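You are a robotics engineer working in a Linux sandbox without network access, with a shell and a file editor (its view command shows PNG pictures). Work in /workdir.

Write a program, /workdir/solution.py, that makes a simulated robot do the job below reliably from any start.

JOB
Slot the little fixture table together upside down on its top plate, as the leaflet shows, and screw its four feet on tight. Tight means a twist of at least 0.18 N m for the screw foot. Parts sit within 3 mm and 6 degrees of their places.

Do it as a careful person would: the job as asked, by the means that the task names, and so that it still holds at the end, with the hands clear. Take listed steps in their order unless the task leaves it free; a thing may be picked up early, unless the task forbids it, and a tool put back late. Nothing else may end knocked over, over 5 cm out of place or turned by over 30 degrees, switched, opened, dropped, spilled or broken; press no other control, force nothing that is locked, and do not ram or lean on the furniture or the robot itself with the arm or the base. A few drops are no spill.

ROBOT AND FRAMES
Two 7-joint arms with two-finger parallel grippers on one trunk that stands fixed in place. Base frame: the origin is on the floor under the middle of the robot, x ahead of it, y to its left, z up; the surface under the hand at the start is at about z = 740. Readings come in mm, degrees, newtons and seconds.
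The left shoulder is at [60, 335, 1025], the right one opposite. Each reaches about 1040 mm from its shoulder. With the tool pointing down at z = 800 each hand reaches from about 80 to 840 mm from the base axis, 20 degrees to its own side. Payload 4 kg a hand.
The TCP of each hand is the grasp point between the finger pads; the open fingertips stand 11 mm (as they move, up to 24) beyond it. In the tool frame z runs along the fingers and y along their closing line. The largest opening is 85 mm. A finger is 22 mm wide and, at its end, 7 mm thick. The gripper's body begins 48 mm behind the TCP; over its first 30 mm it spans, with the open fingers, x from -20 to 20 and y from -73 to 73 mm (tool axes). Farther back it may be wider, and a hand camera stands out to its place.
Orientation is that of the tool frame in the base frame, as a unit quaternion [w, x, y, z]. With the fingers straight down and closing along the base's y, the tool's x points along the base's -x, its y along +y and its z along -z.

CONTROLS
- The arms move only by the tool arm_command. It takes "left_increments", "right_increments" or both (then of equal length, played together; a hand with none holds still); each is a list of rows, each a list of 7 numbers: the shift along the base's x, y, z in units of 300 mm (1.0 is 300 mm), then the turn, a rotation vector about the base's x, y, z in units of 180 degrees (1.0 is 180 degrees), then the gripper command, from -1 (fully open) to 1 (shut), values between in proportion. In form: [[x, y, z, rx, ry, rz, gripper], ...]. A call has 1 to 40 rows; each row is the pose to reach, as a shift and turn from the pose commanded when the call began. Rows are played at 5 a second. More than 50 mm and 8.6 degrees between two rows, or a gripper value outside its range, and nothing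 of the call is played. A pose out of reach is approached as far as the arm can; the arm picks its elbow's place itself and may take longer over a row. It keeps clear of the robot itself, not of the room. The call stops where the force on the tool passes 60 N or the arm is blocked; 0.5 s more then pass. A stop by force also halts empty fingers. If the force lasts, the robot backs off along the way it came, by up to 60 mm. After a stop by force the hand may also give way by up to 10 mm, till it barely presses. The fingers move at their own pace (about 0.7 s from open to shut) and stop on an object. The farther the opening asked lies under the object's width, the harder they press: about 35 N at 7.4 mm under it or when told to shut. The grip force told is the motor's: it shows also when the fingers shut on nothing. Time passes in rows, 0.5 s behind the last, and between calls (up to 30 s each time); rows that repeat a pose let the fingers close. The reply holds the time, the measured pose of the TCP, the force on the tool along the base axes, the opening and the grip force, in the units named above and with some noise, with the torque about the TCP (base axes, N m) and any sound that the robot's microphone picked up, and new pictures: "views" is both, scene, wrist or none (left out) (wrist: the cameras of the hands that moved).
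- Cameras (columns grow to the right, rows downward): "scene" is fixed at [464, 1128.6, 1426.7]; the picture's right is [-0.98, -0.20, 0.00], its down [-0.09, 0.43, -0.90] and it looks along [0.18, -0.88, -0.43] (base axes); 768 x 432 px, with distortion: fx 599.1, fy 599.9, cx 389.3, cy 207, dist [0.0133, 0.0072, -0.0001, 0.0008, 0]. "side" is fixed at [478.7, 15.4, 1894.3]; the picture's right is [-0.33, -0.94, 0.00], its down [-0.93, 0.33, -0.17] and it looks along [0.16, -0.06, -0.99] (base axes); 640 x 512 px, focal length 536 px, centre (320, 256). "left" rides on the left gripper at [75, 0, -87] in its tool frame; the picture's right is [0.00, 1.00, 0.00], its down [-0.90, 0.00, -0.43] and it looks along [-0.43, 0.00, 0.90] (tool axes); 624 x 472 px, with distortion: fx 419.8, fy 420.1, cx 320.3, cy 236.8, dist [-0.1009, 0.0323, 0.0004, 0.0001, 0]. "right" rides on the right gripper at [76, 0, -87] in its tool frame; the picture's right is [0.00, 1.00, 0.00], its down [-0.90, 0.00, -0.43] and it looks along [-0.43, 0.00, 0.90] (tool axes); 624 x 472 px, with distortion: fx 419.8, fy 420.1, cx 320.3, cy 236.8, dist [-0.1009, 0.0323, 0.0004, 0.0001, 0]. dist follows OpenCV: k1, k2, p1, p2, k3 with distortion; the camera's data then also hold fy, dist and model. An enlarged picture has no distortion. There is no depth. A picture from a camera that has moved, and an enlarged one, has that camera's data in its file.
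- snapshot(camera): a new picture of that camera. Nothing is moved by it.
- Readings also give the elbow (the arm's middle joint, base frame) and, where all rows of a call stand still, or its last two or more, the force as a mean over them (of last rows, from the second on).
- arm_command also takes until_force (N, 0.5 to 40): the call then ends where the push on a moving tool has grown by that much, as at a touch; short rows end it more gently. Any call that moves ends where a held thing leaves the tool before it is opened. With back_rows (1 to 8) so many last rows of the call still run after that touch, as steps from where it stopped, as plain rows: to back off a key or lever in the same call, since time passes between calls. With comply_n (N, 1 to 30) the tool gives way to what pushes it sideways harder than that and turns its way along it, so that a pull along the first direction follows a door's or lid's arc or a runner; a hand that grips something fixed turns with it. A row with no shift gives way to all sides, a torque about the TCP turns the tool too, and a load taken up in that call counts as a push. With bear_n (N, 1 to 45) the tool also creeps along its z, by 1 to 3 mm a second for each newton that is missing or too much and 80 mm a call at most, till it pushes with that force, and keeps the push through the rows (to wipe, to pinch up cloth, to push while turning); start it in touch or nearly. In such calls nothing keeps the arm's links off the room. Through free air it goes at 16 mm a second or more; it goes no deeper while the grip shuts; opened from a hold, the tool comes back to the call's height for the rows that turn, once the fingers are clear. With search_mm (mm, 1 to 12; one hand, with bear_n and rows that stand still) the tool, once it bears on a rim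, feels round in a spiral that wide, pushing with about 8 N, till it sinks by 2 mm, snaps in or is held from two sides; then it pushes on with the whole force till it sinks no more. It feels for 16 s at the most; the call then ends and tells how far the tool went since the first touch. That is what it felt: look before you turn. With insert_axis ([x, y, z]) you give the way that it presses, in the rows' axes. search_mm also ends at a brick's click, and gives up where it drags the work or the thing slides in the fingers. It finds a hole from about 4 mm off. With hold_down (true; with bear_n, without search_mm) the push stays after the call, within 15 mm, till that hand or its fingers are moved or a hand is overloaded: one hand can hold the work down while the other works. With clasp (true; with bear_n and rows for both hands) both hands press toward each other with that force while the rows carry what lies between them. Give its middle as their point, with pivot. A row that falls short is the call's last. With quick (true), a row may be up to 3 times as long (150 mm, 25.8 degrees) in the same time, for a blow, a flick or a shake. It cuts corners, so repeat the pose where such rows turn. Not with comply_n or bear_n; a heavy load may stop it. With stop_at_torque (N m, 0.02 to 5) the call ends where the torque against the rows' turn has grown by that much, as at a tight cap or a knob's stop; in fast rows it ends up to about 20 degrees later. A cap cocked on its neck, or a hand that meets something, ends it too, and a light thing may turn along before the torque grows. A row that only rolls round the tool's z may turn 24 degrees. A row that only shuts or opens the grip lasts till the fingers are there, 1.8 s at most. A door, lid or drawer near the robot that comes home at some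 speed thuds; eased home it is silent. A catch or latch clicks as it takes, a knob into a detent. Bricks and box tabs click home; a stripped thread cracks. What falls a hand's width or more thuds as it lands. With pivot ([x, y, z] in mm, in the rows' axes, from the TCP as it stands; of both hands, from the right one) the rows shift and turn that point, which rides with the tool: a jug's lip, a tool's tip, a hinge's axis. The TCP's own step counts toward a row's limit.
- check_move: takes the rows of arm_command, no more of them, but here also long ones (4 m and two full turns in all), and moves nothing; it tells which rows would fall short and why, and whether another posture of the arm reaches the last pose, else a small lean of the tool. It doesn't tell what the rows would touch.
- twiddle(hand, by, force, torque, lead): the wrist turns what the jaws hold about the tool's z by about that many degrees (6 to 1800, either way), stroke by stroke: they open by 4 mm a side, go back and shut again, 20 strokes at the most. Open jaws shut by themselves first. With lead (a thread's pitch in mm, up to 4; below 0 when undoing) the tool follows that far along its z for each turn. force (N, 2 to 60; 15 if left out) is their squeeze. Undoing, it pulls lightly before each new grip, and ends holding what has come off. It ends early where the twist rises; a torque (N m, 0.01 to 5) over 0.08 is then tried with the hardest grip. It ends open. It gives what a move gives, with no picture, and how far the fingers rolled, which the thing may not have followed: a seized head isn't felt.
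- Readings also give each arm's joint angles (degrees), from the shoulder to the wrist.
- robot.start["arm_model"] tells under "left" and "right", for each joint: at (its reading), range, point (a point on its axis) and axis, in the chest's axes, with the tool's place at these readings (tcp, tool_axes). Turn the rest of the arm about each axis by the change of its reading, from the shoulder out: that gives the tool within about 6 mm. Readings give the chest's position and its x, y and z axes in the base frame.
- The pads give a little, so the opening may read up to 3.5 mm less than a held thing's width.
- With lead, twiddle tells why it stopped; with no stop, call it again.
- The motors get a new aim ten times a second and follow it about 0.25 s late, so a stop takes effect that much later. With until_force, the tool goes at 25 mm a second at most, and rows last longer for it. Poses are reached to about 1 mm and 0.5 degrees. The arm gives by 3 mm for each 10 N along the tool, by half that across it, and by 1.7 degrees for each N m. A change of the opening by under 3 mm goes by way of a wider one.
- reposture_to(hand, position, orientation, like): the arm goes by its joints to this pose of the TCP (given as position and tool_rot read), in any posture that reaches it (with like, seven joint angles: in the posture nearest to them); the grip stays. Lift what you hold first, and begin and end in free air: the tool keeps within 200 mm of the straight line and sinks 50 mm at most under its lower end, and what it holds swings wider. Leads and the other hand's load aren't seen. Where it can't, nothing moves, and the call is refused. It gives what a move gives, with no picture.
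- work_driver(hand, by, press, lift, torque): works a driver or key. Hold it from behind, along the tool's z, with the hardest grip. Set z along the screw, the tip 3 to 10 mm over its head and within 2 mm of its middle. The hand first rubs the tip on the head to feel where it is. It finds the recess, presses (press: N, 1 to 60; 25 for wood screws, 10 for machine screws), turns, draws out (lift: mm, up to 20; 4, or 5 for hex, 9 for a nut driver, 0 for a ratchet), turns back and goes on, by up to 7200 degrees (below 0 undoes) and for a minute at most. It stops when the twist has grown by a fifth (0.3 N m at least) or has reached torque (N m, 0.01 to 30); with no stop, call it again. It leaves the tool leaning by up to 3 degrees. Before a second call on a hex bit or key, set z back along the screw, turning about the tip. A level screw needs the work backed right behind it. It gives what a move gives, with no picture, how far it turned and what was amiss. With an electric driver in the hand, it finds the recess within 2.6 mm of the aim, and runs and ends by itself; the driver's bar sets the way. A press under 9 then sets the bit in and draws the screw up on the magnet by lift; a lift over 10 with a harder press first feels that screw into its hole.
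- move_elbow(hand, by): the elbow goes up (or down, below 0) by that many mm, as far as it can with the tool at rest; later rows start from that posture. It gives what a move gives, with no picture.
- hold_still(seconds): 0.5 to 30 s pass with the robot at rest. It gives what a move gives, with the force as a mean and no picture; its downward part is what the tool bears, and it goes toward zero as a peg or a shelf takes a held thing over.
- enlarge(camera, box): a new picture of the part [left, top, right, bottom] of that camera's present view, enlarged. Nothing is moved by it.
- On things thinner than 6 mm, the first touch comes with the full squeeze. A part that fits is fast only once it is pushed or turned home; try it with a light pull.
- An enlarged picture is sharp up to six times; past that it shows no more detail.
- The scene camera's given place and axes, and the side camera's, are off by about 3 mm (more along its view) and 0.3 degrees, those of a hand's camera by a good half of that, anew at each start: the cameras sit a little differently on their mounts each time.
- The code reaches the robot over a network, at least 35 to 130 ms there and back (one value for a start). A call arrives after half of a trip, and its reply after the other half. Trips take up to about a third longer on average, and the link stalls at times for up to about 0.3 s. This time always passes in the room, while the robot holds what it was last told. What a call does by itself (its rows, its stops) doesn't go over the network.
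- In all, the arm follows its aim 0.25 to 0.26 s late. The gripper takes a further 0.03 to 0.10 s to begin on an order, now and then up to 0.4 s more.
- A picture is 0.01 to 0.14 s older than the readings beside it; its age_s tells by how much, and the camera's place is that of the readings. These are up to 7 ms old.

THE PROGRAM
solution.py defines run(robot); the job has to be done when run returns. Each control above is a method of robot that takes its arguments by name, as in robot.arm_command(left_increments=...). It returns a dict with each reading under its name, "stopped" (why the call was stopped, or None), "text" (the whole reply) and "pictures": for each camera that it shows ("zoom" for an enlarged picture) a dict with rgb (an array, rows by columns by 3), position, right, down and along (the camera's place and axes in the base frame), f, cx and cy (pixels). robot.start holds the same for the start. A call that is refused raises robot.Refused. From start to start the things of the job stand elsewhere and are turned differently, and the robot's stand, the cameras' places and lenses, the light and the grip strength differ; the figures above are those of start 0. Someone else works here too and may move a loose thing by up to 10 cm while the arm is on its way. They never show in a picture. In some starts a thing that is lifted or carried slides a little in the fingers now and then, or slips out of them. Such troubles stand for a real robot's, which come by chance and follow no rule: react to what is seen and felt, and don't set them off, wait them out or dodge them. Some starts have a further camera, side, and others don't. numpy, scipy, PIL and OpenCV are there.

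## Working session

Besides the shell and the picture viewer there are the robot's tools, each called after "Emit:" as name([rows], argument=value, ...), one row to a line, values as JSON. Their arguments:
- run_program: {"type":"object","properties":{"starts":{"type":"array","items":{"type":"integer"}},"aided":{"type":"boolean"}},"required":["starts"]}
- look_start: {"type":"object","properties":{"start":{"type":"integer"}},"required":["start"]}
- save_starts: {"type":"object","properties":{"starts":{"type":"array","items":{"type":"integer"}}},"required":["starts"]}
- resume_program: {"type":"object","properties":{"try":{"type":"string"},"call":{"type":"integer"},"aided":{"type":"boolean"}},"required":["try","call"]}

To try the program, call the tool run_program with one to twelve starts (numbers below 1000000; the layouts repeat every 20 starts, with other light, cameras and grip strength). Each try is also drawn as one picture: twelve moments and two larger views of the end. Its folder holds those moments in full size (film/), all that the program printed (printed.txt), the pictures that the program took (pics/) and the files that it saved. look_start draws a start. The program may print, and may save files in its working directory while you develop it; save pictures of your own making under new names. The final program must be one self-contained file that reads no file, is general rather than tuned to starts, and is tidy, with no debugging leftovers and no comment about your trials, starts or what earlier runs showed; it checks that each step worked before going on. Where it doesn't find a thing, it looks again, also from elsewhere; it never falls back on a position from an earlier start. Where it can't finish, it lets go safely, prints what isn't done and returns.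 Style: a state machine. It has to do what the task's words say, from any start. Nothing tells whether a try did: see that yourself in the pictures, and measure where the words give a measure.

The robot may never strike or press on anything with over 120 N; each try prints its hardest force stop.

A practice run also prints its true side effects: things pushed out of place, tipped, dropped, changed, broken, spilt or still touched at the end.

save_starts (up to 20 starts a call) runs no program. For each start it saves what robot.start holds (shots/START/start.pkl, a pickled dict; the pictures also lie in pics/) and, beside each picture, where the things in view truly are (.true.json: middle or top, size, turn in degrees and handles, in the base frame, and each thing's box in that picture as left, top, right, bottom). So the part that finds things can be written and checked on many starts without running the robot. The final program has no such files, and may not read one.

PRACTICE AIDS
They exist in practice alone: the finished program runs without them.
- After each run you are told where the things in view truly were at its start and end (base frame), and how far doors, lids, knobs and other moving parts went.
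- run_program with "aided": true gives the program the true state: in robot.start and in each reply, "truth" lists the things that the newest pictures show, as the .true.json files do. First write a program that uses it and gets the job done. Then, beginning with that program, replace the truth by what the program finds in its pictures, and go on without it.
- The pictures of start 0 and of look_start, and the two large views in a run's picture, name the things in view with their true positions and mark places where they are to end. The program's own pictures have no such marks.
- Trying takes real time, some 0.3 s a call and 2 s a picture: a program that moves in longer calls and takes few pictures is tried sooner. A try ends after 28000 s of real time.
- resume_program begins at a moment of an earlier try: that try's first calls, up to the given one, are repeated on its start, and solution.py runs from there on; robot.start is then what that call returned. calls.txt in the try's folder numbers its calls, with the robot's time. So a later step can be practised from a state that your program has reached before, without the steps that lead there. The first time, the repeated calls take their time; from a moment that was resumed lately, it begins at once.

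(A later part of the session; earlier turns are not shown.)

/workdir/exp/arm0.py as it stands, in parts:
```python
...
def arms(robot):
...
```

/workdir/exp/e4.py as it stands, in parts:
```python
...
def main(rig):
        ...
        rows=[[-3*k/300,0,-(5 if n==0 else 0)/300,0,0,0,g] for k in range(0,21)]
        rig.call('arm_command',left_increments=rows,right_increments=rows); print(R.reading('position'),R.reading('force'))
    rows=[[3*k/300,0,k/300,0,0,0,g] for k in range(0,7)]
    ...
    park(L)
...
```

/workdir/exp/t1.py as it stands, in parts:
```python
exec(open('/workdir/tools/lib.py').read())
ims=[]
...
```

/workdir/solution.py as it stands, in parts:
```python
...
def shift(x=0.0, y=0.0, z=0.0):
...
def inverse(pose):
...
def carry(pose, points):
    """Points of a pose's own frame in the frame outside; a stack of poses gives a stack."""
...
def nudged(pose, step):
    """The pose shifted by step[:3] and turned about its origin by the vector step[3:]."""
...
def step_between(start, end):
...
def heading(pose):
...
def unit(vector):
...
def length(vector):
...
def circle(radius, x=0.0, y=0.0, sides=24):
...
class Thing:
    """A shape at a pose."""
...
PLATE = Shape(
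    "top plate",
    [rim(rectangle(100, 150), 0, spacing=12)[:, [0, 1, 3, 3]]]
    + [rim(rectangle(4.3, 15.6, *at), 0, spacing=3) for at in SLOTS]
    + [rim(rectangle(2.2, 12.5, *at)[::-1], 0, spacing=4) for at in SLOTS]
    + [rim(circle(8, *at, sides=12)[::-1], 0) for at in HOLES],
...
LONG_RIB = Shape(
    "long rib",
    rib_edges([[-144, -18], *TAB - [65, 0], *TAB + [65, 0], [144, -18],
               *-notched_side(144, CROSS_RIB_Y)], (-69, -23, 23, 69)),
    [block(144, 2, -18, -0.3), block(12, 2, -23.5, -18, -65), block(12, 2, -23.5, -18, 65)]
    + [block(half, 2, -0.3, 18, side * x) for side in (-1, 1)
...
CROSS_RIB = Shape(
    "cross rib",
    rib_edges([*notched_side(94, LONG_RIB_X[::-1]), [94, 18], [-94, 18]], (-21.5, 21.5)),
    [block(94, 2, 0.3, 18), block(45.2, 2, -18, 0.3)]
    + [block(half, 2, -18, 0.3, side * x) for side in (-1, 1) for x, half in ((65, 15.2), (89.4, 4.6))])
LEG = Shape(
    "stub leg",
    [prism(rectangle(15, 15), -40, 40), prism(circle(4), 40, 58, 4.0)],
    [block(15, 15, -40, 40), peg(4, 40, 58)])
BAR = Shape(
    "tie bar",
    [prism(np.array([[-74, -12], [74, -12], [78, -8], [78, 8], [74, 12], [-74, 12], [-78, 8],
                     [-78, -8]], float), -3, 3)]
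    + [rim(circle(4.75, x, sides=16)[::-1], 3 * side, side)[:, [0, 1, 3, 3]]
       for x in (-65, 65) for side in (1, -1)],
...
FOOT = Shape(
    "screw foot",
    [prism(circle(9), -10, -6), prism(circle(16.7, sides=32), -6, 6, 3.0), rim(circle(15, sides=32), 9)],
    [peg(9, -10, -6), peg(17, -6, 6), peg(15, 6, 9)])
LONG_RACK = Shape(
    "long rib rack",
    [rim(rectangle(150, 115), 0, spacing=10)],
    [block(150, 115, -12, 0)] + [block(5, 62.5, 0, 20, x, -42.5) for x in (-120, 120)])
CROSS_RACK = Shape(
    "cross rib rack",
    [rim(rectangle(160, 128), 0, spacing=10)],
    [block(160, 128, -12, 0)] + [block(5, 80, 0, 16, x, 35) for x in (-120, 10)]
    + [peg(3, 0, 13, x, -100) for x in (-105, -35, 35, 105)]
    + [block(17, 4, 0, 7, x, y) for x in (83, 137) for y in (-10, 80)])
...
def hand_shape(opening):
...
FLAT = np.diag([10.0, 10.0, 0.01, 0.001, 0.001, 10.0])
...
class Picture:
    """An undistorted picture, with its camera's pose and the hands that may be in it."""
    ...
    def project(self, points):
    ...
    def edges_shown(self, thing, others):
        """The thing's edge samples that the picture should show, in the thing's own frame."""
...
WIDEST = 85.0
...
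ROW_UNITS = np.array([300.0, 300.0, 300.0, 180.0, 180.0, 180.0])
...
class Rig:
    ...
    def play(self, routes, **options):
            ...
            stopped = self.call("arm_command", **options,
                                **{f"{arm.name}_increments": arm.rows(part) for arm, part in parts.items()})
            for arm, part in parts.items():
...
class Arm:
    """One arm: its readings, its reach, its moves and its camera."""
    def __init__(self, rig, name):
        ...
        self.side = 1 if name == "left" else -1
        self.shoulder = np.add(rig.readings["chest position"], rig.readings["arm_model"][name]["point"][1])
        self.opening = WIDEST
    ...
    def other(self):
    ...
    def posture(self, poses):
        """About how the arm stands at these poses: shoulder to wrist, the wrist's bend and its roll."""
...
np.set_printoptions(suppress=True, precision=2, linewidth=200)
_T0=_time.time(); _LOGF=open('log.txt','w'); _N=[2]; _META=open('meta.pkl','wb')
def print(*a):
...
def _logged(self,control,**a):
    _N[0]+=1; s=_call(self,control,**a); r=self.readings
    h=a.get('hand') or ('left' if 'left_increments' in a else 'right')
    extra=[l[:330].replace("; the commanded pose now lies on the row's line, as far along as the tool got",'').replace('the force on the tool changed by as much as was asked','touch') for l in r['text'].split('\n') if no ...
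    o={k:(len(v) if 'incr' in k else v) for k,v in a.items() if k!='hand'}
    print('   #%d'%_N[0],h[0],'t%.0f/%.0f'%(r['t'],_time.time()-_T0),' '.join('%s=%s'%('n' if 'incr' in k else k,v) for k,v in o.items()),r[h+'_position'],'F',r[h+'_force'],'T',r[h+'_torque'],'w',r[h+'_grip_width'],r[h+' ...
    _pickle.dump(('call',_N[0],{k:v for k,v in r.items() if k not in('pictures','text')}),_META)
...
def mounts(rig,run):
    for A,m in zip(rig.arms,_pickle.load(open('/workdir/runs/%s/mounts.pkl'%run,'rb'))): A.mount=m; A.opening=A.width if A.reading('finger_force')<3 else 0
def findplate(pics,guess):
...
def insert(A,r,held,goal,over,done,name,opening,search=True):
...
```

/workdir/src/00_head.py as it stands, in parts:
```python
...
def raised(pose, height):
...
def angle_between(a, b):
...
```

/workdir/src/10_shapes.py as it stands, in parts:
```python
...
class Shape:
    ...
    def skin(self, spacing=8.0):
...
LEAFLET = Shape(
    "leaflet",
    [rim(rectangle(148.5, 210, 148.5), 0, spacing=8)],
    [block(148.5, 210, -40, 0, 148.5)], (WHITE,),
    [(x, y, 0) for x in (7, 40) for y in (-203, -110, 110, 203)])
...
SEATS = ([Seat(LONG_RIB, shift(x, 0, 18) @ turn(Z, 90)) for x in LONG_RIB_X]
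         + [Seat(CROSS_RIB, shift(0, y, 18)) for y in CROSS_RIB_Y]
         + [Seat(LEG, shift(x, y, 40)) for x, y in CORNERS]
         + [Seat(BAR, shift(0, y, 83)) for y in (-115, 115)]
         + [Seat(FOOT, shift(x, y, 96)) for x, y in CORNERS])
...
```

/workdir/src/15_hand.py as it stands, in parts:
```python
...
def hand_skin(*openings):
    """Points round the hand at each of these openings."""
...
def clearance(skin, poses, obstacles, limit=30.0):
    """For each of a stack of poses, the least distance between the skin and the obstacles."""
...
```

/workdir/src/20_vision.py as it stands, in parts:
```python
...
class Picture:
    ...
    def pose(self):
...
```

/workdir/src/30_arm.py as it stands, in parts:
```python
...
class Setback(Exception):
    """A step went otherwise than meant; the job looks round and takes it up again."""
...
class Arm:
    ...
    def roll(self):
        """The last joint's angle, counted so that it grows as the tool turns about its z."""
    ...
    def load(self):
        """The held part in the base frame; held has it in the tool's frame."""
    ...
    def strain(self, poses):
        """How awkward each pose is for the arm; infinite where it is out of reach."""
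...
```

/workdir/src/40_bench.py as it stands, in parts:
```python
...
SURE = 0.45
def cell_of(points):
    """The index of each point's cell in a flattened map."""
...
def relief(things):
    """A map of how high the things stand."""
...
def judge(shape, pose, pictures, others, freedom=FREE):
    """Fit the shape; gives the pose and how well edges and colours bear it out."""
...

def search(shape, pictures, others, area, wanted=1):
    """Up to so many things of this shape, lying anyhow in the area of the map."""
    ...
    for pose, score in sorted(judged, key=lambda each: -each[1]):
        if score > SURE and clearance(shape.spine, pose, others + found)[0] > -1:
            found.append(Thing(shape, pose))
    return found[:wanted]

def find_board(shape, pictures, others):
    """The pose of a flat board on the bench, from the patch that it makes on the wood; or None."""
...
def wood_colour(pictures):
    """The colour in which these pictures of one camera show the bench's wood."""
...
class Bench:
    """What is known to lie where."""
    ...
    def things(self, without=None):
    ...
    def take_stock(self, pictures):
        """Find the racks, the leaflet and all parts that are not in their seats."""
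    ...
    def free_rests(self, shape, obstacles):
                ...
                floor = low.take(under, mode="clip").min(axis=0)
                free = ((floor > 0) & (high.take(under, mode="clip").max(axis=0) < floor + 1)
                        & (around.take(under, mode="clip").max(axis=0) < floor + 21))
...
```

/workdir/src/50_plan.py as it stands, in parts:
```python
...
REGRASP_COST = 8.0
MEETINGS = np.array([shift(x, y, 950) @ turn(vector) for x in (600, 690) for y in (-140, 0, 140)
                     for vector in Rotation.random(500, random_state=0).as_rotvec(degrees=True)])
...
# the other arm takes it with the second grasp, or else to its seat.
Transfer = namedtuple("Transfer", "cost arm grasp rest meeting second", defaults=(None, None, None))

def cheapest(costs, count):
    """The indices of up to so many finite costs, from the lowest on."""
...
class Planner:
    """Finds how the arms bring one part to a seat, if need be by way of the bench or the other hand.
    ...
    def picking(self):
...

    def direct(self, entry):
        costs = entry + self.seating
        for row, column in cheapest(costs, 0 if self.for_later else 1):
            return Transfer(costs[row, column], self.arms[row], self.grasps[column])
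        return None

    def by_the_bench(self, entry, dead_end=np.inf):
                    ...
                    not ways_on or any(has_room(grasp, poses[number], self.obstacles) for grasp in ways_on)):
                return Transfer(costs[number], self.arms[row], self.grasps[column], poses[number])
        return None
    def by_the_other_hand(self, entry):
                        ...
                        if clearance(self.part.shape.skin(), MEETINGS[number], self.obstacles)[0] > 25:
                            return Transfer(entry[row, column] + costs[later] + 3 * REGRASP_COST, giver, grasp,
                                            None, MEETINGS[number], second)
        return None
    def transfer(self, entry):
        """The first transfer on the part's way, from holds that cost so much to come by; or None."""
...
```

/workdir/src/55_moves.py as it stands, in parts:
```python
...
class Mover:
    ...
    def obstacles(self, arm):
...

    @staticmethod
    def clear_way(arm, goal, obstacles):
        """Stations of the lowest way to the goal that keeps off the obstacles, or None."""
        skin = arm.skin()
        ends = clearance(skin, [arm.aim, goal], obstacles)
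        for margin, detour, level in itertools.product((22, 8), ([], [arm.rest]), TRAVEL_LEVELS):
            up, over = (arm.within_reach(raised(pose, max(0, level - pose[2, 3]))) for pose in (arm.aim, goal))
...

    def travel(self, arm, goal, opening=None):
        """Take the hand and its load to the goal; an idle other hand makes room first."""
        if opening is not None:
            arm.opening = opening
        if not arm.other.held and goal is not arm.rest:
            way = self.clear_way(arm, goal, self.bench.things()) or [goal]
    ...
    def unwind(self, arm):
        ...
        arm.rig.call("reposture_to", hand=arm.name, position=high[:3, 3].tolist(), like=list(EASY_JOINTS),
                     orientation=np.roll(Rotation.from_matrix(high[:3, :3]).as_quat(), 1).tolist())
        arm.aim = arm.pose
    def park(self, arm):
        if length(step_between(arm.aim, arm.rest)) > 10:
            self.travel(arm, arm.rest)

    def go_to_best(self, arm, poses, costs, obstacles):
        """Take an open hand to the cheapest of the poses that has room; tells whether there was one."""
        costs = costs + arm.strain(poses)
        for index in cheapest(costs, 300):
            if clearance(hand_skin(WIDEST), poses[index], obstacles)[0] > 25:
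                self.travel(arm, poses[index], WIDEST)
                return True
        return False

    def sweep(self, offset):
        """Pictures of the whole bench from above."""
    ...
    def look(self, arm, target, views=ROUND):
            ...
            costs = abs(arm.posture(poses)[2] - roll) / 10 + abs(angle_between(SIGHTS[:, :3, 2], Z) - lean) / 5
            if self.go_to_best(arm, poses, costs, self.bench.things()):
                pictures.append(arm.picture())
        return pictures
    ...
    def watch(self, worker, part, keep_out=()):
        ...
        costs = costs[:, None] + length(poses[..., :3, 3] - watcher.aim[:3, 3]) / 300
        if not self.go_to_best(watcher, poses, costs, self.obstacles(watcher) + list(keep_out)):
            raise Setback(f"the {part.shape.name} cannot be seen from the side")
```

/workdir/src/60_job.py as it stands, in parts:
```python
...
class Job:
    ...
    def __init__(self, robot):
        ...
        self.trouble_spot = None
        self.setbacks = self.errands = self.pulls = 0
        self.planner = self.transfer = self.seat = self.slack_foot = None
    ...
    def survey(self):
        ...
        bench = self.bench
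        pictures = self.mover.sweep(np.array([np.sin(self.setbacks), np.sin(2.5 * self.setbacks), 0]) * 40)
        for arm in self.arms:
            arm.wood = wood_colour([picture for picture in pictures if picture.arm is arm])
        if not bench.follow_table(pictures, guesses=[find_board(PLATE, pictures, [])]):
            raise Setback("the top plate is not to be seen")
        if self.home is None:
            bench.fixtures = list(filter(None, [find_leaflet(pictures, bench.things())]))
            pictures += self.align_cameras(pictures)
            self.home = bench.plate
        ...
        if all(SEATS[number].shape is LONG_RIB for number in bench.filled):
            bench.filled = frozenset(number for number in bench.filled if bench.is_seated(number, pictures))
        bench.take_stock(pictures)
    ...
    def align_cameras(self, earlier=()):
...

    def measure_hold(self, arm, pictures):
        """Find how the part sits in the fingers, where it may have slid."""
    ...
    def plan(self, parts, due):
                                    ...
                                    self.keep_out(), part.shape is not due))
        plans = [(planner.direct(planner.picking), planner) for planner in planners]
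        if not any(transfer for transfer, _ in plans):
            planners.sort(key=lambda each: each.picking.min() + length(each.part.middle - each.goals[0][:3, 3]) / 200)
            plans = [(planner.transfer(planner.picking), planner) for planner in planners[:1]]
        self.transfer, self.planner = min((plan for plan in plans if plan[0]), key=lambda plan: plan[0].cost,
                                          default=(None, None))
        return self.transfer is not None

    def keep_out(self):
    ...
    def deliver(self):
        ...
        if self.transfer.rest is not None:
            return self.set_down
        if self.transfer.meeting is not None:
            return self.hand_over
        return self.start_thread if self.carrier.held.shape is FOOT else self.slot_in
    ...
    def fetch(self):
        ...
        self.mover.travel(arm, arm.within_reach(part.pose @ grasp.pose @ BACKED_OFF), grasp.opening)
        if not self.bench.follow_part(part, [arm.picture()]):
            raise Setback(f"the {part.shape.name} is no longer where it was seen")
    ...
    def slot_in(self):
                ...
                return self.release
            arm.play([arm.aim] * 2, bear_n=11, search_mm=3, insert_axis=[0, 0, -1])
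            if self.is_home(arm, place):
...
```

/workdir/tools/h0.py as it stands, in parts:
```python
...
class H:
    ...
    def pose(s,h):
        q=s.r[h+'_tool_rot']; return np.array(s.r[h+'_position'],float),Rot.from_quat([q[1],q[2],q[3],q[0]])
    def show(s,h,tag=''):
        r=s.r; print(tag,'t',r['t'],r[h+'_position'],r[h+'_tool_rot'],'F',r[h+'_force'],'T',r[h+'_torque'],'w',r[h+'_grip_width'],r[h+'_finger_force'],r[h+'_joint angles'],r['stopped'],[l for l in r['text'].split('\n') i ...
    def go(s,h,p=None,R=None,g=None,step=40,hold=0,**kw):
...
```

```bash
cd /workdir && python3 - <<'E'
s=open('src/60_job.py').read()
s=s.replace('''        plans = [(planner.direct(planner.picking), planner) for planner in planners]
        if not any(transfer for transfer, _ in plans):
            planners.sort(key=lambda each: each.picking.min() + length(each.part.middle - each.goals[0][:3, 3]) / 200)
            plans = [(planner.transfer(planner.picking), planner) for planner in planners[:1]]
        self.transfer, self.planner = min((plan for plan in plans if plan[0]), key=lambda plan: plan[0].cost,
                                          default=(None, None))
        return self.transfer is not None
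''','''        for self.planner in sorted(planners, key=Planner.outlook):
            self.transfer = self.planner.transfer(self.planner.picking)
            if self.transfer:
                return True
        return False
''')
open('src/60_job.py','w').write(s)
s=open('src/50_plan.py').read()
s=s.replace('''    def direct(self, entry):
        costs = entry + self.seating
        for row, column in cheapest(costs, 0 if self.for_later else 1):
            return Transfer(costs[row, column], self.arms[row], self.grasps[column])
''','''    def outlook(self):
        """A rough cost of the part's whole way, by which to choose among parts."""
        return min((self.picking + self.seating).min(), self.picking.min() + 3 * REGRASP_COST)

    def direct(self, entry):
        for row, column in cheapest(entry + self.seating, 0 if self.for_later else 1):
            return Transfer(self.arms[row], self.grasps[column])
''')
s=s.replace('"cost arm grasp rest meeting second"','"arm grasp rest meeting second"').replace('Transfer(costs[number], self','Transfer(self')
s=s.replace('''Transfer(entry[row, column] + costs[later] + 3 * REGRASP_COST, giver, grasp,
                                            None, MEETINGS[number], second)''','Transfer(giver, grasp, None, MEETINGS[number], second)')
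open('src/50_plan.py','w').write(s)
E
cat > exp/dbg.py <<'E'


# ================= development only
import pickle as _pickle, time as _time, builtins as _b, traceback as _tb, os as _os, resource as _res
np.set_printoptions(suppress=True, precision=1, linewidth=200)
_T0=_time.time(); _LOGF=open('log.txt','w'); _N=[2]; _META=open('meta.pkl','wb'); _J=[None]; _TRUTH=[None]
def print(*a):
    _b.print(*a,file=_LOGF); _LOGF.flush()
def pp(T):
    return '[%.1f %.1f %.1f y%.1f z%s]'%(*T[:3,3],heading(T),np.round(T[:3,2],2).tolist())
def _dump(*a): _pickle.dump(a,_META); _META.flush()
def _wrap(owner,name):
    def deco(f):
        old=getattr(owner,name)
        def new(*a,**k): return f(old,*a,**k)
        new.__name__=name; setattr(owner,name,new)
    return deco
@_wrap(Rig,'call')
def _(old,self,control,**a):
    _N[0]+=1; s=old(self,control,**a); r=self.readings
    h=a.get('hand') or ('left' if 'left_increments' in a else 'right')
    extra=[l[:260].replace("; the commanded pose now lies on the row's line, as far along as the tool got",'').replace('the force on the tool changed by as much as was asked','touch').replace('; the commanded pose is now the measured one','') for l in r['text'].split('\n') if not l.startswith(('left_','right_','chest','t:','truth')) and 'joints allow' not in l]
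    o={k:(len(v) if 'incr' in k else v) for k,v in a.items() if k not in('hand','position','orientation','like','insert_axis')}
    A=self.arms[h=='right']
    print('   #%d'%_N[0],h[0],'t%.0f'%r['t'],' '.join('%s=%s'%('n' if 'incr' in k else k[:6],v) for k,v in o.items()),np.array(r[h+'_position']),'F',np.rint(r[h+'_force']).astype(int),'Tz',r[h+'_torque'][2],'w',r[h+'_grip_width'],'J',np.rint(r[h+'_joint angles']).astype(int),'%d'%(A.posture(A.pose)[2]*A.side),*extra)
    _dump('call',_N[0],{k:v for k,v in r.items() if k not in('pictures','text')})
    return s
@_wrap(Arm,'picture')
def _(old,self,*a,**k):
    _N[0]+=1; p=old(self,*a,**k)
    if p is None: return p
    p.n=_N[0]
    cv2.imwrite('p%d.jpg'%p.n,p.rgb[:,:,::-1],[cv2.IMWRITE_JPEG_QUALITY,96,cv2.IMWRITE_JPEG_SAMPLING_FACTOR,0x111111])
    _dump('pic',p.n,dict(arm=self.name,f=p.focal,cx=p.centre[0]+.5,cy=p.centre[1]+.5,pose=p.pose,wood=self.wood,hands=[(a.width,a.pose) for a in (self,self.other)],world=_world(),truth=_TRUTH[0]))
    print('   #%d'%p.n,self.name[0],'picture')
    return p
def _world():
    j=_J[0]; b=j.bench; t=lambda L:[(x.shape.name,x.pose) for x in L]
    return dict(plate=b.plate,filled=b.filled,fixtures=t(b.fixtures),loose=t(b.loose),loads=t([a.load for a in j.arms if a.held]))
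def _state(name):
    @_wrap(Job,name)
    def _(old,self):
        _J[0]=self
        print('STATE',name,'#%d'%_N[0],'seat',self.seat,'t%.0f real%.0f cpu%.0f mem%d'%(self.rig.readings['t'],_time.time()-_T0,_time.process_time(),_res.getrusage(0).ru_maxrss/1000))
        _dump('state',_N[0],dict(name=name,world=_world(),ground=self.bench.ground if name=='choose' else None,home=self.home,slack=self.slack_foot,arms=[(a.mount,a.wood,a.opening,a.aim) for a in self.arms],spot=self.trouble_spot))
        if _stop(self,name): raise SystemExit
        r=old(self)
        if name=='survey':
            for t in self.bench.things(): print('  thing',t.shape.name,pp(t.pose))
        if name in('choose','deliver') and self.transfer and r.__name__ in('fetch','set_down','hand_over'):
            t=self.transfer; P=self.planner.part
            print('  PLAN',P.shape.name,pp(P.pose),t.arm.name,'grasp',pp(t.grasp.pose),'c%.1f'%t.grasp.cost,'rest '+pp(t.rest) if t.rest is not None else 'MEET '+pp(t.meeting) if t.meeting is not None else 'seat')
        return r
for _n in 'survey choose deliver draw_near push_back fetch hand_over set_down slot_in release start_thread tighten recover finish'.split(): _state(_n)
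_S=[]
_fit=fit
def fit(*a,**k):
    r=_fit(*a,**k); _S.append(r); return r
def _sup(): return ' '.join('%.2f'%s for _,s in _S[-6:])
@_wrap(Bench,'follow_table')
def _(old,self,*a,**k):
    _S.clear(); p=self.plate; r=old(self,*a,**k); print('  table',r,_sup(),pp(self.plate) if r else '',step_between(p,self.plate)[[0,1,5]] if p is not None else ''); return r
@_wrap(Bench,'follow_part')
def _(old,self,part,*a,**k):
    _S.clear(); p=part.pose; r=old(self,part,*a,**k); print('  part',part.shape.name,r,_sup(),step_between(p,part.pose)); return r
@_wrap(Bench,'is_seated')
def _(old,self,n,*a,**k):
    _S.clear(); r=old(self,n,*a,**k); print('  seated',n,r,_sup(),step_between(self.plate@SEATS[n].pose,_S[-1][0]) if _S else ''); return r
@_wrap(Job,'measure_hold')
def _(old,self,arm,*a,**k):
    _S.clear(); p=arm.held.pose
    try: old(self,arm,*a,**k)
    finally: print('  hold',_sup(),step_between(p,arm.held.pose))
@_wrap(Job,'align_cameras')
def _(old,self,*a,**k):
    m=[x.mount for x in self.arms]; r=old(self,*a,**k); print('  mounts',*[np.round(step_between(p,x.mount),2).tolist() for p,x in zip(m,self.arms)],pp(self.bench.plate)); return r
def _stop(job,name): return False
def _prepare(job): pass
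def run(robot):
    class Spy:
        def __getattr__(s,n): return getattr(robot,n)
        def enlarge(s,**k):
            r=robot.enlarge(**k); _TRUTH[0]=r.get('truth'); return r
    j=None
    try:
        j=Job(Spy()); _J[0]=j; _prepare(j); j.run()
    except SystemExit: pass
    except Exception: print(_tb.format_exc()); _b.print(_tb.format_exc()[-600:])
    _b.print('filled',len(j.bench.filled),'setbacks',j.setbacks,'t',j.rig.readings['t'],'real %.0f cpu %.0f'%(_time.time()-_T0,_time.process_time()))
E
cat > tools/b.sh <<'E'
#!/bin/bash
cd /workdir; cat src/*.py exp/dbg.py "$@" > solution.py
E
cat > tools/lib.py <<'E'
import pickle,sys,os,glob,json,time,types
W='/workdir/'
for f in sorted(glob.glob(W+'src/*.py')): exec(compile(open(f).read(),f,'exec'))
np.set_printoptions(suppress=True, precision=2, linewidth=200)
sys.path.insert(0,W+'tools')
from mont import mont
SH={s.name:s for s in (LONG_RIB,CROSS_RIB,LEG,BAR,FOOT,LONG_RACK,CROSS_RACK,LEAFLET)}
def rundir(n): return glob.glob(W+'runs/%03d_*'%n)[0] if isinstance(n,int) else W+'runs/%03d_start%d'%n if isinstance(n,tuple) else n
def meta(n):
    out=[]
    with open(rundir(n)+'/meta.pkl','rb') as f:
        while True:
            try: out.append(pickle.load(f))
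            except Exception: break
    return out
def pp(T): return '[%.1f %.1f %.1f y%.1f z%s]'%(*T[:3,3],heading(T),np.round(T[:3,2],2).tolist())
def drawn(pic,things,others=(),scale=1,colour=(0,0,255)):
    im=cv2.resize(pic.rgb[:,:,::-1],None,fx=scale,fy=scale,interpolation=cv2.INTER_CUBIC)
    for t in things:
        e=pic.edges_shown(t,[o for o in [*things,*others] if o is not t])
        for u in pic.project(carry(t.pose,e[:,0])): cv2.circle(im,tuple(np.rint((u+.5)*scale-.5).astype(int)),0 if scale==1 else 1,colour,-1)
    return im
def show(ims,cols=2,w=None): cv2.imwrite(W+'v/a.png',mont(ims,cols,w))
def bench_of(w):
    b=Bench(); t=lambda L:[Thing(SH[n],p) for n,p in L]
    b.plate,b.filled,b.fixtures,b.loose,b.loads=w['plate'],w['filled'],t(w['fixtures']),t(w['loose']),t(w['loads']); return b
def pics(n,only=None):
    "pictures; mount and wood are those of the last picture loaded of each arm"
    out={}; arms={s:types.SimpleNamespace(name=s,mount=None,wood=WOOD_RGB) for s in ('left','right')}
    arms['left'].other,arms['right'].other=arms['right'],arms['left']
    for kind,k,d in meta(n):
        if kind=='pic' and (only is None or k in only):
            a=arms[d['arm']]; (a.width,a.pose),(w,p)=d['hands']; a.other.hand=Thing(hand_shape(w),p); a.mount=inverse(a.pose)@d['pose']; a.wood=d.get('wood',WOOD_RGB)
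            d['rgb']=cv2.imread(rundir(n)+'/p%d.jpg'%k)[:,:,::-1].copy()
            p=out[k]=Picture(d,a); p.n=k; p.truth=d.get('truth')
            if 'world' in d: p.bench=bench_of(d['world'])
    return out
PAL=np.array([[80,0,80],[90,140,190],[60,160,40],[0,0,220],[0,0,0],[130,130,130],[255,255,255]],np.uint8)
def truth(start): return json.load(open(W+'shots/%d/pics/000_scene.true.json'%(start%20)))['things']
E
cat > tools/see <<'E'
#!/usr/bin/env python3
"see RUN START width n n n : pictures with the model drawn on them"
exec(open('/workdir/tools/lib.py').read())
r,s,w,*ns=map(int,sys.argv[1:]); P=pics((r,s),ns)
ims=[drawn(P[n],P[n].bench.things()+P[n].bench.loads) for n in ns]
for i,n in zip(ims,ns): cv2.putText(i,str(n),(4,20),0,.7,(0,255,255),2)
show(ims,min(len(ims),max(2,1300//w)),w)
E
chmod +x tools/see
cat > exp/mock.py <<'E'
"logic test: mock.py RUN START (world from that run's first choose)"
exec(open('/workdir/tools/lib.py').read())
r,s=map(int,sys.argv[1:3])
if r==19:
    P=list(pics((19,s)).values()); arms=[P[0].arm,P[-1].arm]
    for a in arms: a.wood=wood_colour([p for p in P if p.arm is a])
    B=Bench(); B.plate=calibrate(arms,find_board(PLATE,P,[]),P,[]); B.take_stock(P)
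elif r==0:
    d=pickle.load(open(W+'worlds/%d.pkl'%s,'rb')); B=bench_of(d); B.ground=d['ground']
else:
    d=[m[2] for m in meta((r,s)) if m[0]=='state' and m[2]['name']=='choose' and m[1]>=int((sys.argv+[0])[3])][0]; B=bench_of(d['world']); B.ground=d['ground']
os.makedirs('/tmp/mock%d'%s,exist_ok=True); os.chdir('/tmp/mock%d'%s)
class Robot:
    class Refused(Exception): pass
    def __init__(self):
        self.start=pickle.load(open(W+'shots/%d/start.pkl'%(s%20),'rb')); self.r=dict(self.start); self.strokes=0
    def snapshot(self,camera): return self.start
    def put(self,n,T):
        A=_J[0].arms[n=='right']; self.r[n+'_position']=T[:3,3].tolist(); self.r[n+'_tool_rot']=np.roll(Rotation.from_matrix(T[:3,:3]).as_quat(),1).tolist()
        st,b,ro=A.posture(T); self.r[n+'_joint angles']=[0,0,0,st,0,b,ro*A.side]
    def arm_command(self,until_force=None,stop_at_torque=None,**k):
        self.r=dict(self.r,stopped=None,text='')
        for n in ('left','right'):
            rows=k.get(n+'_increments')
            if not rows: continue
            A=_J[0].arms[n=='right']; T0=T=A.pose
            for row in rows:
                N=nudged(T0,np.array(row[:6])*ROW_UNITS); d=step_between(T,N); T=N
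                if length(d[:3])>50 or length(d[3:])>(24 if length(np.cross(unit(d[3:]),T[:3,2]))<.02 else 8.6): raise self.Refused('row too long %s'%d)
                st,b,ro=A.posture(T)
                if st>735 or b<15 or abs(ro)>160: self.r['text']='WARN posture %d %d %d'%(st,b,ro)
            if until_force in (3,4,5,8) and not (until_force==8 and not A.held): T=raised(T,{3:8,4:3,5:8,8:6}[until_force]); self.r['stopped']='touch'
            if stop_at_torque==.12:
                self.strokes+=1
                if self.strokes%2==0: self.r['stopped']='torque'; self.r[n+'_torque']=[0,0,.3]
            self.put(n,T); w=(1-rows[-1][6])/2*85; j=_J[0]
            self.r[n+'_grip_width']=round(w,1) if w>0 else A.grasp.width if A.held else 34 if j.slack_foot is not None else (j.transfer.second if A.other.held else j.transfer.grasp).width
        self.r['t']+=.2*len(k.get('left_increments') or k.get('right_increments'))+.6
        return self.r
def survey(self):
    if self.home is None:
        self.mover.sweep(np.zeros(3)); self.bench.__dict__.update(B.__dict__); self.home=B.plate; self.align_cameras()
    return self.choose
Job.survey=survey
Arm.picture=lambda *a:None
calibrate=lambda arms,plate,*a:plate
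def ft(self,p,o=(),g=()):
    if len(g): self.plate=g[0]@shift(6)
    return True
Bench.follow_table=ft; Bench.follow_part=Bench.is_seated=lambda *a:True; Job.measure_hold=lambda *a:None
exec(open(W+'exp/dbg.py').read())
MOST_SETBACKS=1
run(Robot())
E
time python3 exp/mock.py 19 21; grep -v "^   #\|hold\|table True\|seated\|  part" /tmp/mock21/log.txt | cut -c1-220 | head -70
```

```text
filled 0 setbacks 0 t 1889.7999999999915 real 139 cpu 168
STATE survey #2 seat None t0 real0 cpu29 mem331
  mounts [0.0, 0.0, 0.0, 0.0, 0.0, 0.0] [0.0, 0.0, 0.0, 0.0, 0.0, 0.0] [702.0 38.5 746.1 y0.0 z[0.0, 0.0, 1.0]]
  thing table [702.0 38.5 746.1 y0.0 z[0.0, 0.0, 1.0]]
  thing cross rib rack [693.5 -273.2 752.0 y-0.0 z[-0.0, -0.0, 1.0]]
  thing long rib rack [674.1 383.7 752.0 y2.4 z[0.0, -0.0, 1.0]]
  thing leaflet [907.2 88.3 744.0 y13.2 z[-0.84, -0.2, 0.5]]
  thing cross rib [637.1 -166.8 774.0 y0.2 z[-0.0, -0.0, 1.0]]
  thing cross rib [637.2 -201.4 774.0 y0.0 z[-0.0, 0.0, 1.0]]
  thing cross rib [637.5 -236.4 774.0 y-0.0 z[-0.0, -0.0, 1.0]]
  thing cross rib [637.4 -271.6 774.0 y-0.0 z[-0.0, -0.0, 1.0]]
  thing cross rib [637.4 -306.6 774.0 y0.0 z[-0.0, -0.0, 1.0]]
  thing tie bar [776.1 -236.3 762.0 y90.1 z[-0.0, -0.0, 1.0]]
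  thing tie bar [829.8 -236.0 762.0 y90.1 z[-0.0, -0.0, 1.0]]
  thing long rib [677.7 289.7 778.0 y2.4 z[-0.0, 0.0, 1.0]]
  thing long rib [676.3 324.7 778.0 y2.4 z[-0.0, -0.0, 1.0]]
  thing long rib [675.2 359.6 778.0 y2.5 z[0.0, -0.0, 1.0]]
  thing long rib [673.7 394.6 778.0 y2.3 z[-0.0, -0.0, 1.0]]
  thing stub leg [564.7 194.8 778.1 y32.3 z[-0.01, -0.02, 1.0]]
  thing stub leg [597.9 433.2 791.7 y15.3 z[-0.03, 0.04, 1.0]]
  thing stub leg [754.2 184.5 761.4 y124.2 z[-0.1, -0.99, -0.01]]
  thing stub leg [499.3 457.2 777.8 y60.4 z[-0.04, -0.01, 1.0]]
  thing screw foot [591.9 -34.0 749.1 y119.9 z[-0.22, 0.04, 0.97]]
  thing screw foot [504.1 -369.9 748.6 y148.4 z[0.06, 0.03, 1.0]]
  thing screw foot [882.7 -241.5 749.4 y-2.0 z[0.01, 0.01, 1.0]]
  thing screw foot [847.7 -417.1 756.0 y-136.7 z[0.0, 1.0, -0.02]]
STATE choose #43 seat None t70 real0 cpu30 mem331
  PLAN stub leg [564.7 194.8 778.1 y32.3 z[-0.01, -0.02, 1.0]] left grasp [0.0 0.0 31.5 y-90.0 z[0.0, 0.0, -1.0]] c0.0 rest [588.0 20.0 896.1 y45.0 z[0.0, 0.0, 1.0]]
STATE fetch #43 seat 0 t70 real1 cpu31 mem331
STATE deliver #49 seat 0 t85 real2 cpu31 mem331
  PLAN stub leg [564.7 194.8 778.1 y32.3 z[-0.01, -0.02, 1.0]] left grasp [0.0 0.0 31.5 y-90.0 z[0.0, 0.0, -1.0]] c0.0 rest [588.0 20.0 896.1 y45.0 z[0.0, 0.0, 1.0]]
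STATE set_down #49 seat 0 t85 real2 cpu31 mem331
STATE choose #54 seat 0 t94 real2 cpu31 mem331
  PLAN stub leg [588.0 20.0 896.1 y45.0 z[0.0, 0.0, 1.0]] right grasp [0.0 0.0 31.5 y0.0 z[0.0, 0.0, -1.0]] c0.0 rest [588.0 20.0 896.1 y45.0 z[0.0, 0.0, 1.0]]
STATE fetch #54 seat 0 t94 real3 cpu32 mem331
STATE deliver #60 seat 0 t108 real3 cpu32 mem331
  PLAN stub leg [588.0 20.0 896.1 y45.0 z[0.0, 0.0, 1.0]] right grasp [0.0 0.0 31.5 y0.0 z[0.0, 0.0, -1.0]] c0.0 rest [588.0 20.0 896.1 y45.0 z[0.0, 0.0, 1.0]]
STATE set_down #60 seat 0 t108 real3 cpu32 mem331
STATE choose #65 seat 0 t116 real3 cpu32 mem331
  PLAN stub leg [588.0 20.0 896.1 y45.0 z[0.0, 0.0, 1.0]] right grasp [0.0 0.0 31.5 y0.0 z[0.0, 0.0, -1.0]] c0.0 rest [588.0 20.0 896.1 y45.0 z[0.0, 0.0, 1.0]]
STATE fetch #65 seat 0 t116 real4 cpu33 mem331
STATE deliver #70 seat 0 t123 real4 cpu33 mem331
  PLAN stub leg [588.0 20.0 896.1 y45.0 z[0.0, 0.0, 1.0]] right grasp [0.0 0.0 31.5 y0.0 z[0.0, 0.0, -1.0]] c0.0 rest [588.0 20.0 896.1 y45.0 z[0.0, 0.0, 1.0]]
STATE set_down #70 seat 0 t123 real4 cpu33 mem331
STATE choose #75 seat 0 t131 real4 cpu33 mem331
  PLAN stub leg [588.0 20.0 896.1 y45.0 z[0.0, 0.0, 1.0]] right grasp [0.0 0.0 31.5 y0.0 z[0.0, 0.0, -1.0]] c0.0 rest [588.0 20.0 896.1 y45.0 z[0.0, 0.0, 1.0]]
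STATE fetch #75 seat 0 t131 real5 cpu34 mem331
STATE deliver #80 seat 0 t138 real5 cpu34 mem331
  PLAN stub leg [588.0 20.0 896.1 y45.0 z[0.0, 0.0, 1.0]] right grasp [0.0 0.0 31.5 y0.0 z[0.0, 0.0, -1.0]] c0.0 rest [588.0 20.0 896.1 y45.0 z[0.0, 0.0, 1.0]]
STATE set_down #80 seat 0 t138 real5 cpu34 mem331
STATE choose #85 seat 0 t146 real5 cpu34 mem331
  PLAN stub leg [588.0 20.0 896.1 y45.0 z[0.0, 0.0, 1.0]] right grasp [0.0 0.0 31.5 y0.0 z[0.0, 0.0, -1.0]] c0.0 rest [588.0 20.0 896.1 y45.0 z[0.0, 0.0, 1.0]]
STATE fetch #85 seat 0 t146 real6 cpu35 mem331
STATE deliver #90 seat 0 t153 real6 cpu35 mem331
  PLAN stub leg [588.0 20.0 896.1 y45.0 z[0.0, 0.0, 1.0]] right grasp [0.0 0.0 31.5 y0.0 z[0.0, 0.0, -1.0]] c0.0 rest [588.0 20.0 896.1 y45.0 z[0.0, 0.0, 1.0]]
STATE set_down #90 seat 0 t153 real6 cpu35 mem331
STATE choose #95 seat 0 t161 real6 cpu35 mem331
  PLAN stub leg [588.0 20.0 896.1 y45.0 z[0.0, 0.0, 1.0]] right grasp [0.0 0.0 31.5 y0.0 z[0.0, 0.0, -1.0]] c0.0 rest [588.0 20.0 896.1 y45.0 z[0.0, 0.0, 1.0]]
STATE fetch #95 seat 0 t161 real7 cpu36 mem331
STATE deliver #100 seat 0 t168 real7 cpu37 mem331
  PLAN stub leg [588.0 20.0 896.1 y45.0 z[0.0, 0.0, 1.0]] right grasp [0.0 0.0 31.5 y0.0 z[0.0, 0.0, -1.0]] c0.0 rest [588.0 20.0 896.1 y45.0 z[0.0, 0.0, 1.0]]
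STATE set_down #100 seat 0 t168 real7 cpu37 mem331
STATE choose #105 seat 0 t176 real7 cpu37 mem331
  PLAN stub leg [588.0 20.0 896.1 y45.0 z[0.0, 0.0, 1.0]] right grasp [0.0 0.0 31.5 y0.0 z[0.0, 0.0, -1.0]] c0.0 rest [588.0 20.0 896.1 y45.0 z[0.0, 0.0, 1.0]]
STATE fetch #105 seat 0 t176 real8 cpu38 mem331
STATE deliver #110 seat 0 t183 real8 cpu38 mem331
  PLAN stub leg [588.0 20.0 896.1 y45.0 z[0.0, 0.0, 1.0]] right grasp [0.0 0.0 31.5 y0.0 z[0.0, 0.0, -1.0]] c0.0 rest [588.0 20.0 896.1 y45.0 z[0.0, 0.0, 1.0]]
STATE set_down #110 seat 0 t183 real8 cpu38 mem331
STATE choose #115 seat 0 t191 real8 cpu38 mem331
  PLAN stub leg [588.0 20.0 896.1 y45.0 z[0.0, 0.0, 1.0]] right grasp [0.0 0.0 31.5 y0.0 z[0.0, 0.0, -1.0]] c0.0 rest [588.0 20.0 896.1 y45.0 z[0.0, 0.0, 1.0]]
STATE fetch #115 seat 0 t191 real9 cpu39 mem331
real	2m42.727s
user	2m48.059s
sys	0m0.491s
```

```bash
cd /workdir && python3 - <<'E'
s=open('src/40_bench.py').read()
s=s.replace("free = ((floor > 0) & (high","free = ((abs(floor - BENCH_HEIGHT) < 15) & (high")
s=s.replace('''def search(shape,''','''def levelled(shape, pose, score, pictures, others):
    """The pose squarely on the ground under it, unless the pictures speak for its tilt."""
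    up = pose[:3, np.argmax(abs(pose[2, :3]))]
    up = up * np.sign(up[2])
    level = nudged(pose, np.r_[0, 0, 0, unit(np.cross(up, Z)) * angle_between(up, Z)])
    ground = relief(others).ravel()[cell_of(pose[:3, 3])]
    level = raised(level, ground - carry(level, shape.skin())[:, 2].min())
    level, level_score = judge(shape, level, pictures, others, FLAT)
    return level if level_score > score - 0.05 else pose


def search(shape,''')
s=s.replace("found.append(Thing(shape, pose))\n    return found[:wanted]","found.append(Thing(shape, levelled(shape, pose, score, pictures, others)))\n    return found")
s=s.replace("if score > SURE and clearance(shape.spine, pose, others + found)","if len(found) < wanted and score > SURE and clearance(shape.spine, pose, others + found)")
open('src/40_bench.py','w').write(s)
d=open('exp/dbg.py').read()
d=d.replace("""    return '[%.1f %.1f %.1f y%.1f z%s]'%(*T[:3,3],heading(T),np.round(T[:3,2],2).tolist())""","""    t=angle_between(T[:3,2],Z)
    return '[%.1f %.1f %.1f y%.0f'%(*T[:3,3],heading(T))+(' t%.0f>%.0f]'%(t,np.degrees(np.arctan2(T[1,2],T[0,2]))) if t>.5 else ']')""")
open('exp/dbg.py','w').write(d)
E
cat > tools/sum <<'E'
#!/bin/bash
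grep "PLAN\|Setback\|Not done\|WARN\|Error\|File\|draw_near\|push_back\|finish\|out of reach\|like" $1 | uniq | cut -c1-${2:-170}
E
chmod +x tools/sum; export OMP_NUM_THREADS=1; time python3 exp/mock.py 19 21; tools/sum /tmp/mock21/log.txt | head -50
```

```text
filled 16 setbacks 2 t 770.4000000000005 real 23 cpu 49
  PLAN stub leg [564.7 194.8 778.1 y32 t2>-121] left grasp [0.0 0.0 31.5 y-90 t180>90] c0.0 rest [604.0 532.0 780.0 y90]
  PLAN screw foot [591.9 -34.5 750.0 y121] right grasp [1.1 1.8 18.4 y-120 t168>-120] c0.3 rest [716.0 -444.0 750.0 y135]
  PLAN stub leg [754.2 184.4 761.1 y100 t90>-96] right grasp [-11.5 0.0 22.9 y-180 t145>-0] c6.2 rest [668.0 -460.0 780.0 y-90]
STATE draw_near #74 seat 0 t139 real4 cpu30 mem330
  PLAN long rib [677.7 289.7 778.0 y2] left grasp [-1.9 0.0 21.8 y0 t170>0] c0.2 seat
  PLAN long rib [673.7 394.6 778.0 y2] left grasp [0.0 0.0 20.3 y0 t180>0] c0.0 seat
  PLAN long rib [675.2 359.6 778.0 y2] left grasp [0.0 0.0 20.3 y0 t180>0] c0.0 seat
  PLAN long rib [676.3 324.7 778.0 y2] left grasp [0.0 0.0 20.3 y0 t180>0] c0.0 seat
  PLAN cross rib [637.4 -306.6 774.0 y0] right grasp [0.0 0.0 20.3 y0 t180>0] c0.0 seat
  PLAN cross rib [637.4 -271.6 774.0 y-0] right grasp [0.0 0.0 20.3 y0 t180>0] c0.0 seat
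  PLAN cross rib [637.5 -236.4 774.0 y-0] right grasp [0.0 0.0 20.3 y0 t180>0] c0.0 seat
  PLAN cross rib [637.1 -166.8 774.0 y0] right grasp [-1.9 0.0 21.8 y0 t170>0] c0.2 seat
  PLAN cross rib [637.2 -201.4 774.0 y0] right grasp [4.1 0.0 22.6 y0 t160>180] c0.8 seat
  PLAN stub leg [668.0 -460.0 780.0 y-90] right grasp [0.0 0.0 31.5 y90 t180>90] c0.0 seat
  PLAN stub leg [604.0 532.0 780.0 y90] left grasp [0.0 0.0 31.5 y-90 t180>90] c0.0 seat
  PLAN stub leg [596.7 434.8 792.0 y15] left grasp [0.0 0.0 31.5 y0 t180>0] c0.0 seat
  PLAN stub leg [497.6 457.0 780.0 y57] left grasp [-0.0 -1.8 33.0 y-90 t170>90] c0.2 seat
  PLAN tie bar [776.1 -236.3 762.0 y90] right grasp [-1.5 1.8 25.2 y1 t171>-26] c1.1 seat
  PLAN tie bar [829.8 -236.0 762.0 y90] right grasp [-1.5 5.2 24.7 y2 t166>-56] c3.1 rest [796.0 -492.0 743.0 y0]
  PLAN tie bar [796.0 -492.0 743.0 y0] right grasp [-3.1 0.0 26.0 y0 t164>0] c0.5 seat
  PLAN screw foot [716.0 -444.0 750.0 y135] right grasp [0.0 0.0 16.6 y-135 t180>45] c0.0 seat
Setback: arm_command was refused: row too long [ 293.1  423.5 -138.9    0.     0.   133. ].
STATE finish #443 seat 15 t766 real23 cpu49 mem330
Not done: 3 x screw foot not fitted.
Not done: a screw foot is not tight.
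real	0m48.660s
user	0m48.187s
sys	0m0.415s
```

```bash
cd /workdir && python3 - <<'E'
s=open('src/55_moves.py').read()
s=s.replace('''    def travel(self, arm, goal, opening=None):
        """Take the hand and its load to the goal; an idle other hand makes room first."""''','''    def travel(self, arm, goal, opening=None, other_stays=False):
        """Take the hand and its load to the goal; an empty other hand makes room first."""''')
s=s.replace("if not arm.other.held and goal is not arm.rest:","if not (other_stays or arm.other.held):")
s=s.replace("self.travel(arm, arm.rest)","self.travel(arm, arm.rest, other_stays=True)")
s=s.replace('''    def go_to_best(self, arm, poses, costs, obstacles):
        """Take an open hand to the cheapest of the poses that has room; tells whether there was one."""
        costs = costs + arm.strain(poses)
        for index in cheapest(costs, 300):
            if clearance(hand_skin(WIDEST), poses[index], obstacles)[0] > 25:
                self.travel(arm, poses[index], WIDEST)
                return True
        return False
''','''    @staticmethod
    def best_viewpoint(arm, poses, costs, obstacles):
        """The cheapest of the poses that has room for an open hand, or None."""
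        return next((poses[index] for index in cheapest(costs + arm.strain(poses), 300)
                     if clearance(hand_skin(WIDEST), poses[index], obstacles)[0] > 25), None)
''')
s=s.replace('''            if self.go_to_best(arm, poses, costs, self.bench.things()):
''','''            viewpoint = self.best_viewpoint(arm, poses, costs, self.bench.things())
            if viewpoint is not None:
                self.travel(arm, viewpoint, WIDEST)
''')
s=s.replace('''        if not self.go_to_best(watcher, poses, costs, self.obstacles(watcher) + list(keep_out)):
            raise Setback(f"the {part.shape.name} cannot be seen from the side")
''','''        viewpoint = self.best_viewpoint(watcher, poses, costs, self.obstacles(watcher) + list(keep_out))
        if viewpoint is None:
            raise Setback(f"the {part.shape.name} cannot be seen from the side")
        self.travel(watcher, viewpoint, WIDEST, other_stays=True)
''')
open('src/55_moves.py','w').write(s)
E
export OMP_NUM_THREADS=1; (python3 exp/mock.py 19 21 & python3 exp/mock.py 19 26; wait); tools/sum /tmp/mock21/log.txt | tail -n +22; tools/sum /tmp/mock26/log.txt
```

```text
filled 19 setbacks 0 t 1048.2000000000007 real 33 cpu 60
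filled 19 setbacks 0 t 1063.8000000000009 real 40 cpu 64
  PLAN screw foot [504.7 -368.8 750.0 y148] left grasp [4.5 0.0 19.1 y180 t156>180] c1.2 rest [732.0 308.0 762.0 y120]
  PLAN screw foot [732.0 308.0 762.0 y120] left grasp [0.0 0.0 16.6 y-120 t180>60] c0.0 seat
  PLAN screw foot [882.4 -241.6 750.0 y-1] right grasp [-4.3 -1.2 19.1 y15 t156>15] c1.2 rest [636.0 -188.0 762.0 y75]
  PLAN screw foot [636.0 -188.0 762.0 y75] right grasp [0.0 0.0 16.6 y-45 t180>135] c0.0 seat
  PLAN screw foot [846.8 -417.3 756.7 y-90 t90>89] right grasp [-6.9 6.9 -17.1 y-45 t48>-45] c4.8 MEET [690.0 140.0 950.0 y173 t83>126]
STATE push_back #574 seat 18 t1023 real33 cpu60 mem330
STATE finish #580 seat 18 t1044 real33 cpu60 mem330
  PLAN stub leg [734.3 235.9 785.1 y56 t1>148] left grasp [0.0 0.0 31.5 y-90 t180>90] c0.0 rest [668.0 628.0 780.0 y90]
  PLAN screw foot [670.5 -73.7 750.0 y32] right grasp [-1.1 -1.8 18.4 y60 t168>60] c0.3 rest [748.0 -316.0 762.0 y-30]
  PLAN screw foot [773.2 -56.7 756.0 y119] right grasp [-0.5 2.0 18.4 y-75 t168>-75] c0.3 rest [748.0 -428.0 750.0 y75]
STATE draw_near #74 seat 0 t133 real6 cpu31 mem294
  PLAN long rib [743.5 416.0 778.0 y1] left grasp [0.0 0.0 20.3 y0 t180>0] c0.0 seat
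  PLAN long rib [744.1 380.7 778.0 y1] left grasp [0.0 0.0 20.3 y0 t180>0] c0.0 seat
  PLAN long rib [744.7 345.7 778.0 y1] left grasp [0.0 0.0 20.3 y0 t180>0] c0.0 seat
  PLAN long rib [745.3 310.7 778.0 y1] left grasp [0.0 0.0 20.3 y0 t180>0] c0.0 seat
  PLAN cross rib [687.5 -257.0 774.0 y-0] right grasp [0.0 0.0 20.3 y0 t180>0] c0.0 seat
  PLAN cross rib [687.5 -222.1 774.0 y-0] right grasp [0.0 0.0 20.3 y0 t180>0] c0.0 seat
  PLAN cross rib [687.4 -187.2 774.0 y-0] right grasp [0.0 0.0 20.3 y0 t180>0] c0.0 seat
  PLAN cross rib [687.6 -117.1 774.0 y0] right grasp [-4.1 0.0 22.6 y0 t160>0] c0.8 seat
  PLAN cross rib [687.5 -152.1 774.0 y-0] right grasp [-4.1 0.0 22.6 y0 t160>0] c0.8 seat
  PLAN stub leg [668.0 628.0 780.0 y90] left grasp [0.0 1.8 33.0 y-90 t170>-90] c0.2 seat
  PLAN stub leg [592.6 513.9 788.6 y34 t1>165] left grasp [0.0 0.0 31.5 y0 t180>0] c0.0 seat
  PLAN stub leg [722.0 514.8 792.0 y45] left grasp [0.0 0.0 31.5 y0 t180>0] c0.0 seat
  PLAN stub leg [867.1 567.8 779.0 y32 t2>-138] left grasp [-5.9 0.0 33.8 y0 t150>0] c1.9 seat
  PLAN tie bar [825.8 -187.1 762.0 y90] right grasp [-3.1 5.4 25.5 y3 t160>-36] c3.5 rest [764.0 68.0 743.0 y90]
  PLAN tie bar [764.0 68.0 743.0 y90] left grasp [3.1 1.8 26.0 y179 t164>-166] c1.5 seat
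  PLAN tie bar [879.6 -186.9 762.0 y90] right grasp [-26.8 9.0 24.7 y-171 t149>-38] c8.4 rest [780.0 148.0 743.0 y105]
  PLAN tie bar [879.6 -186.9 762.0 y90] right grasp [-26.8 9.0 24.7 y-171 t149>-38] c8.4 rest [780.0 116.0 743.0 y105]
  PLAN tie bar [780.0 116.0 743.0 y105] left grasp [1.5 1.8 25.2 y179 t171>-154] c1.1 seat
  PLAN screw foot [748.0 -316.0 762.0 y-30] right grasp [0.0 0.0 16.6 y30 t180>30] c0.0 seat
  PLAN screw foot [748.0 -428.0 750.0 y75] right grasp [3.4 5.9 18.6 y-120 t144>-120] c2.7 rest [668.0 324.0 762.0 y150]
  PLAN screw foot [668.0 324.0 762.0 y150] left grasp [0.0 0.0 16.6 y180 t180>0] c0.0 seat
  PLAN screw foot [708.5 -389.2 750.0 y148] right grasp [0.0 0.0 16.6 y150 t180>150] c0.0 seat
  PLAN screw foot [651.1 -384.5 750.0 y61] right grasp [3.4 5.9 18.6 y-120 t144>-120] c2.7 rest [668.0 324.0 762.0 y150]
  PLAN screw foot [668.0 324.0 762.0 y150] left grasp [0.0 0.0 16.6 y-135 t180>45] c0.0 seat
STATE push_back #582 seat 18 t1036 real39 cpu64 mem294
STATE finish #588 seat 18 t1060 real40 cpu64 mem294
```

```bash
cd /workdir; tools/b.sh; (nohup bash -c 'for i in 1 2 3 4 5 6; do sleep 100; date; free -m | sed -n 2p; ps aux --sort=-%cpu | head -6 | cut -c1-150; done' > /tmp/ps.txt 2>&1 &)
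```

```text
(no output)
```

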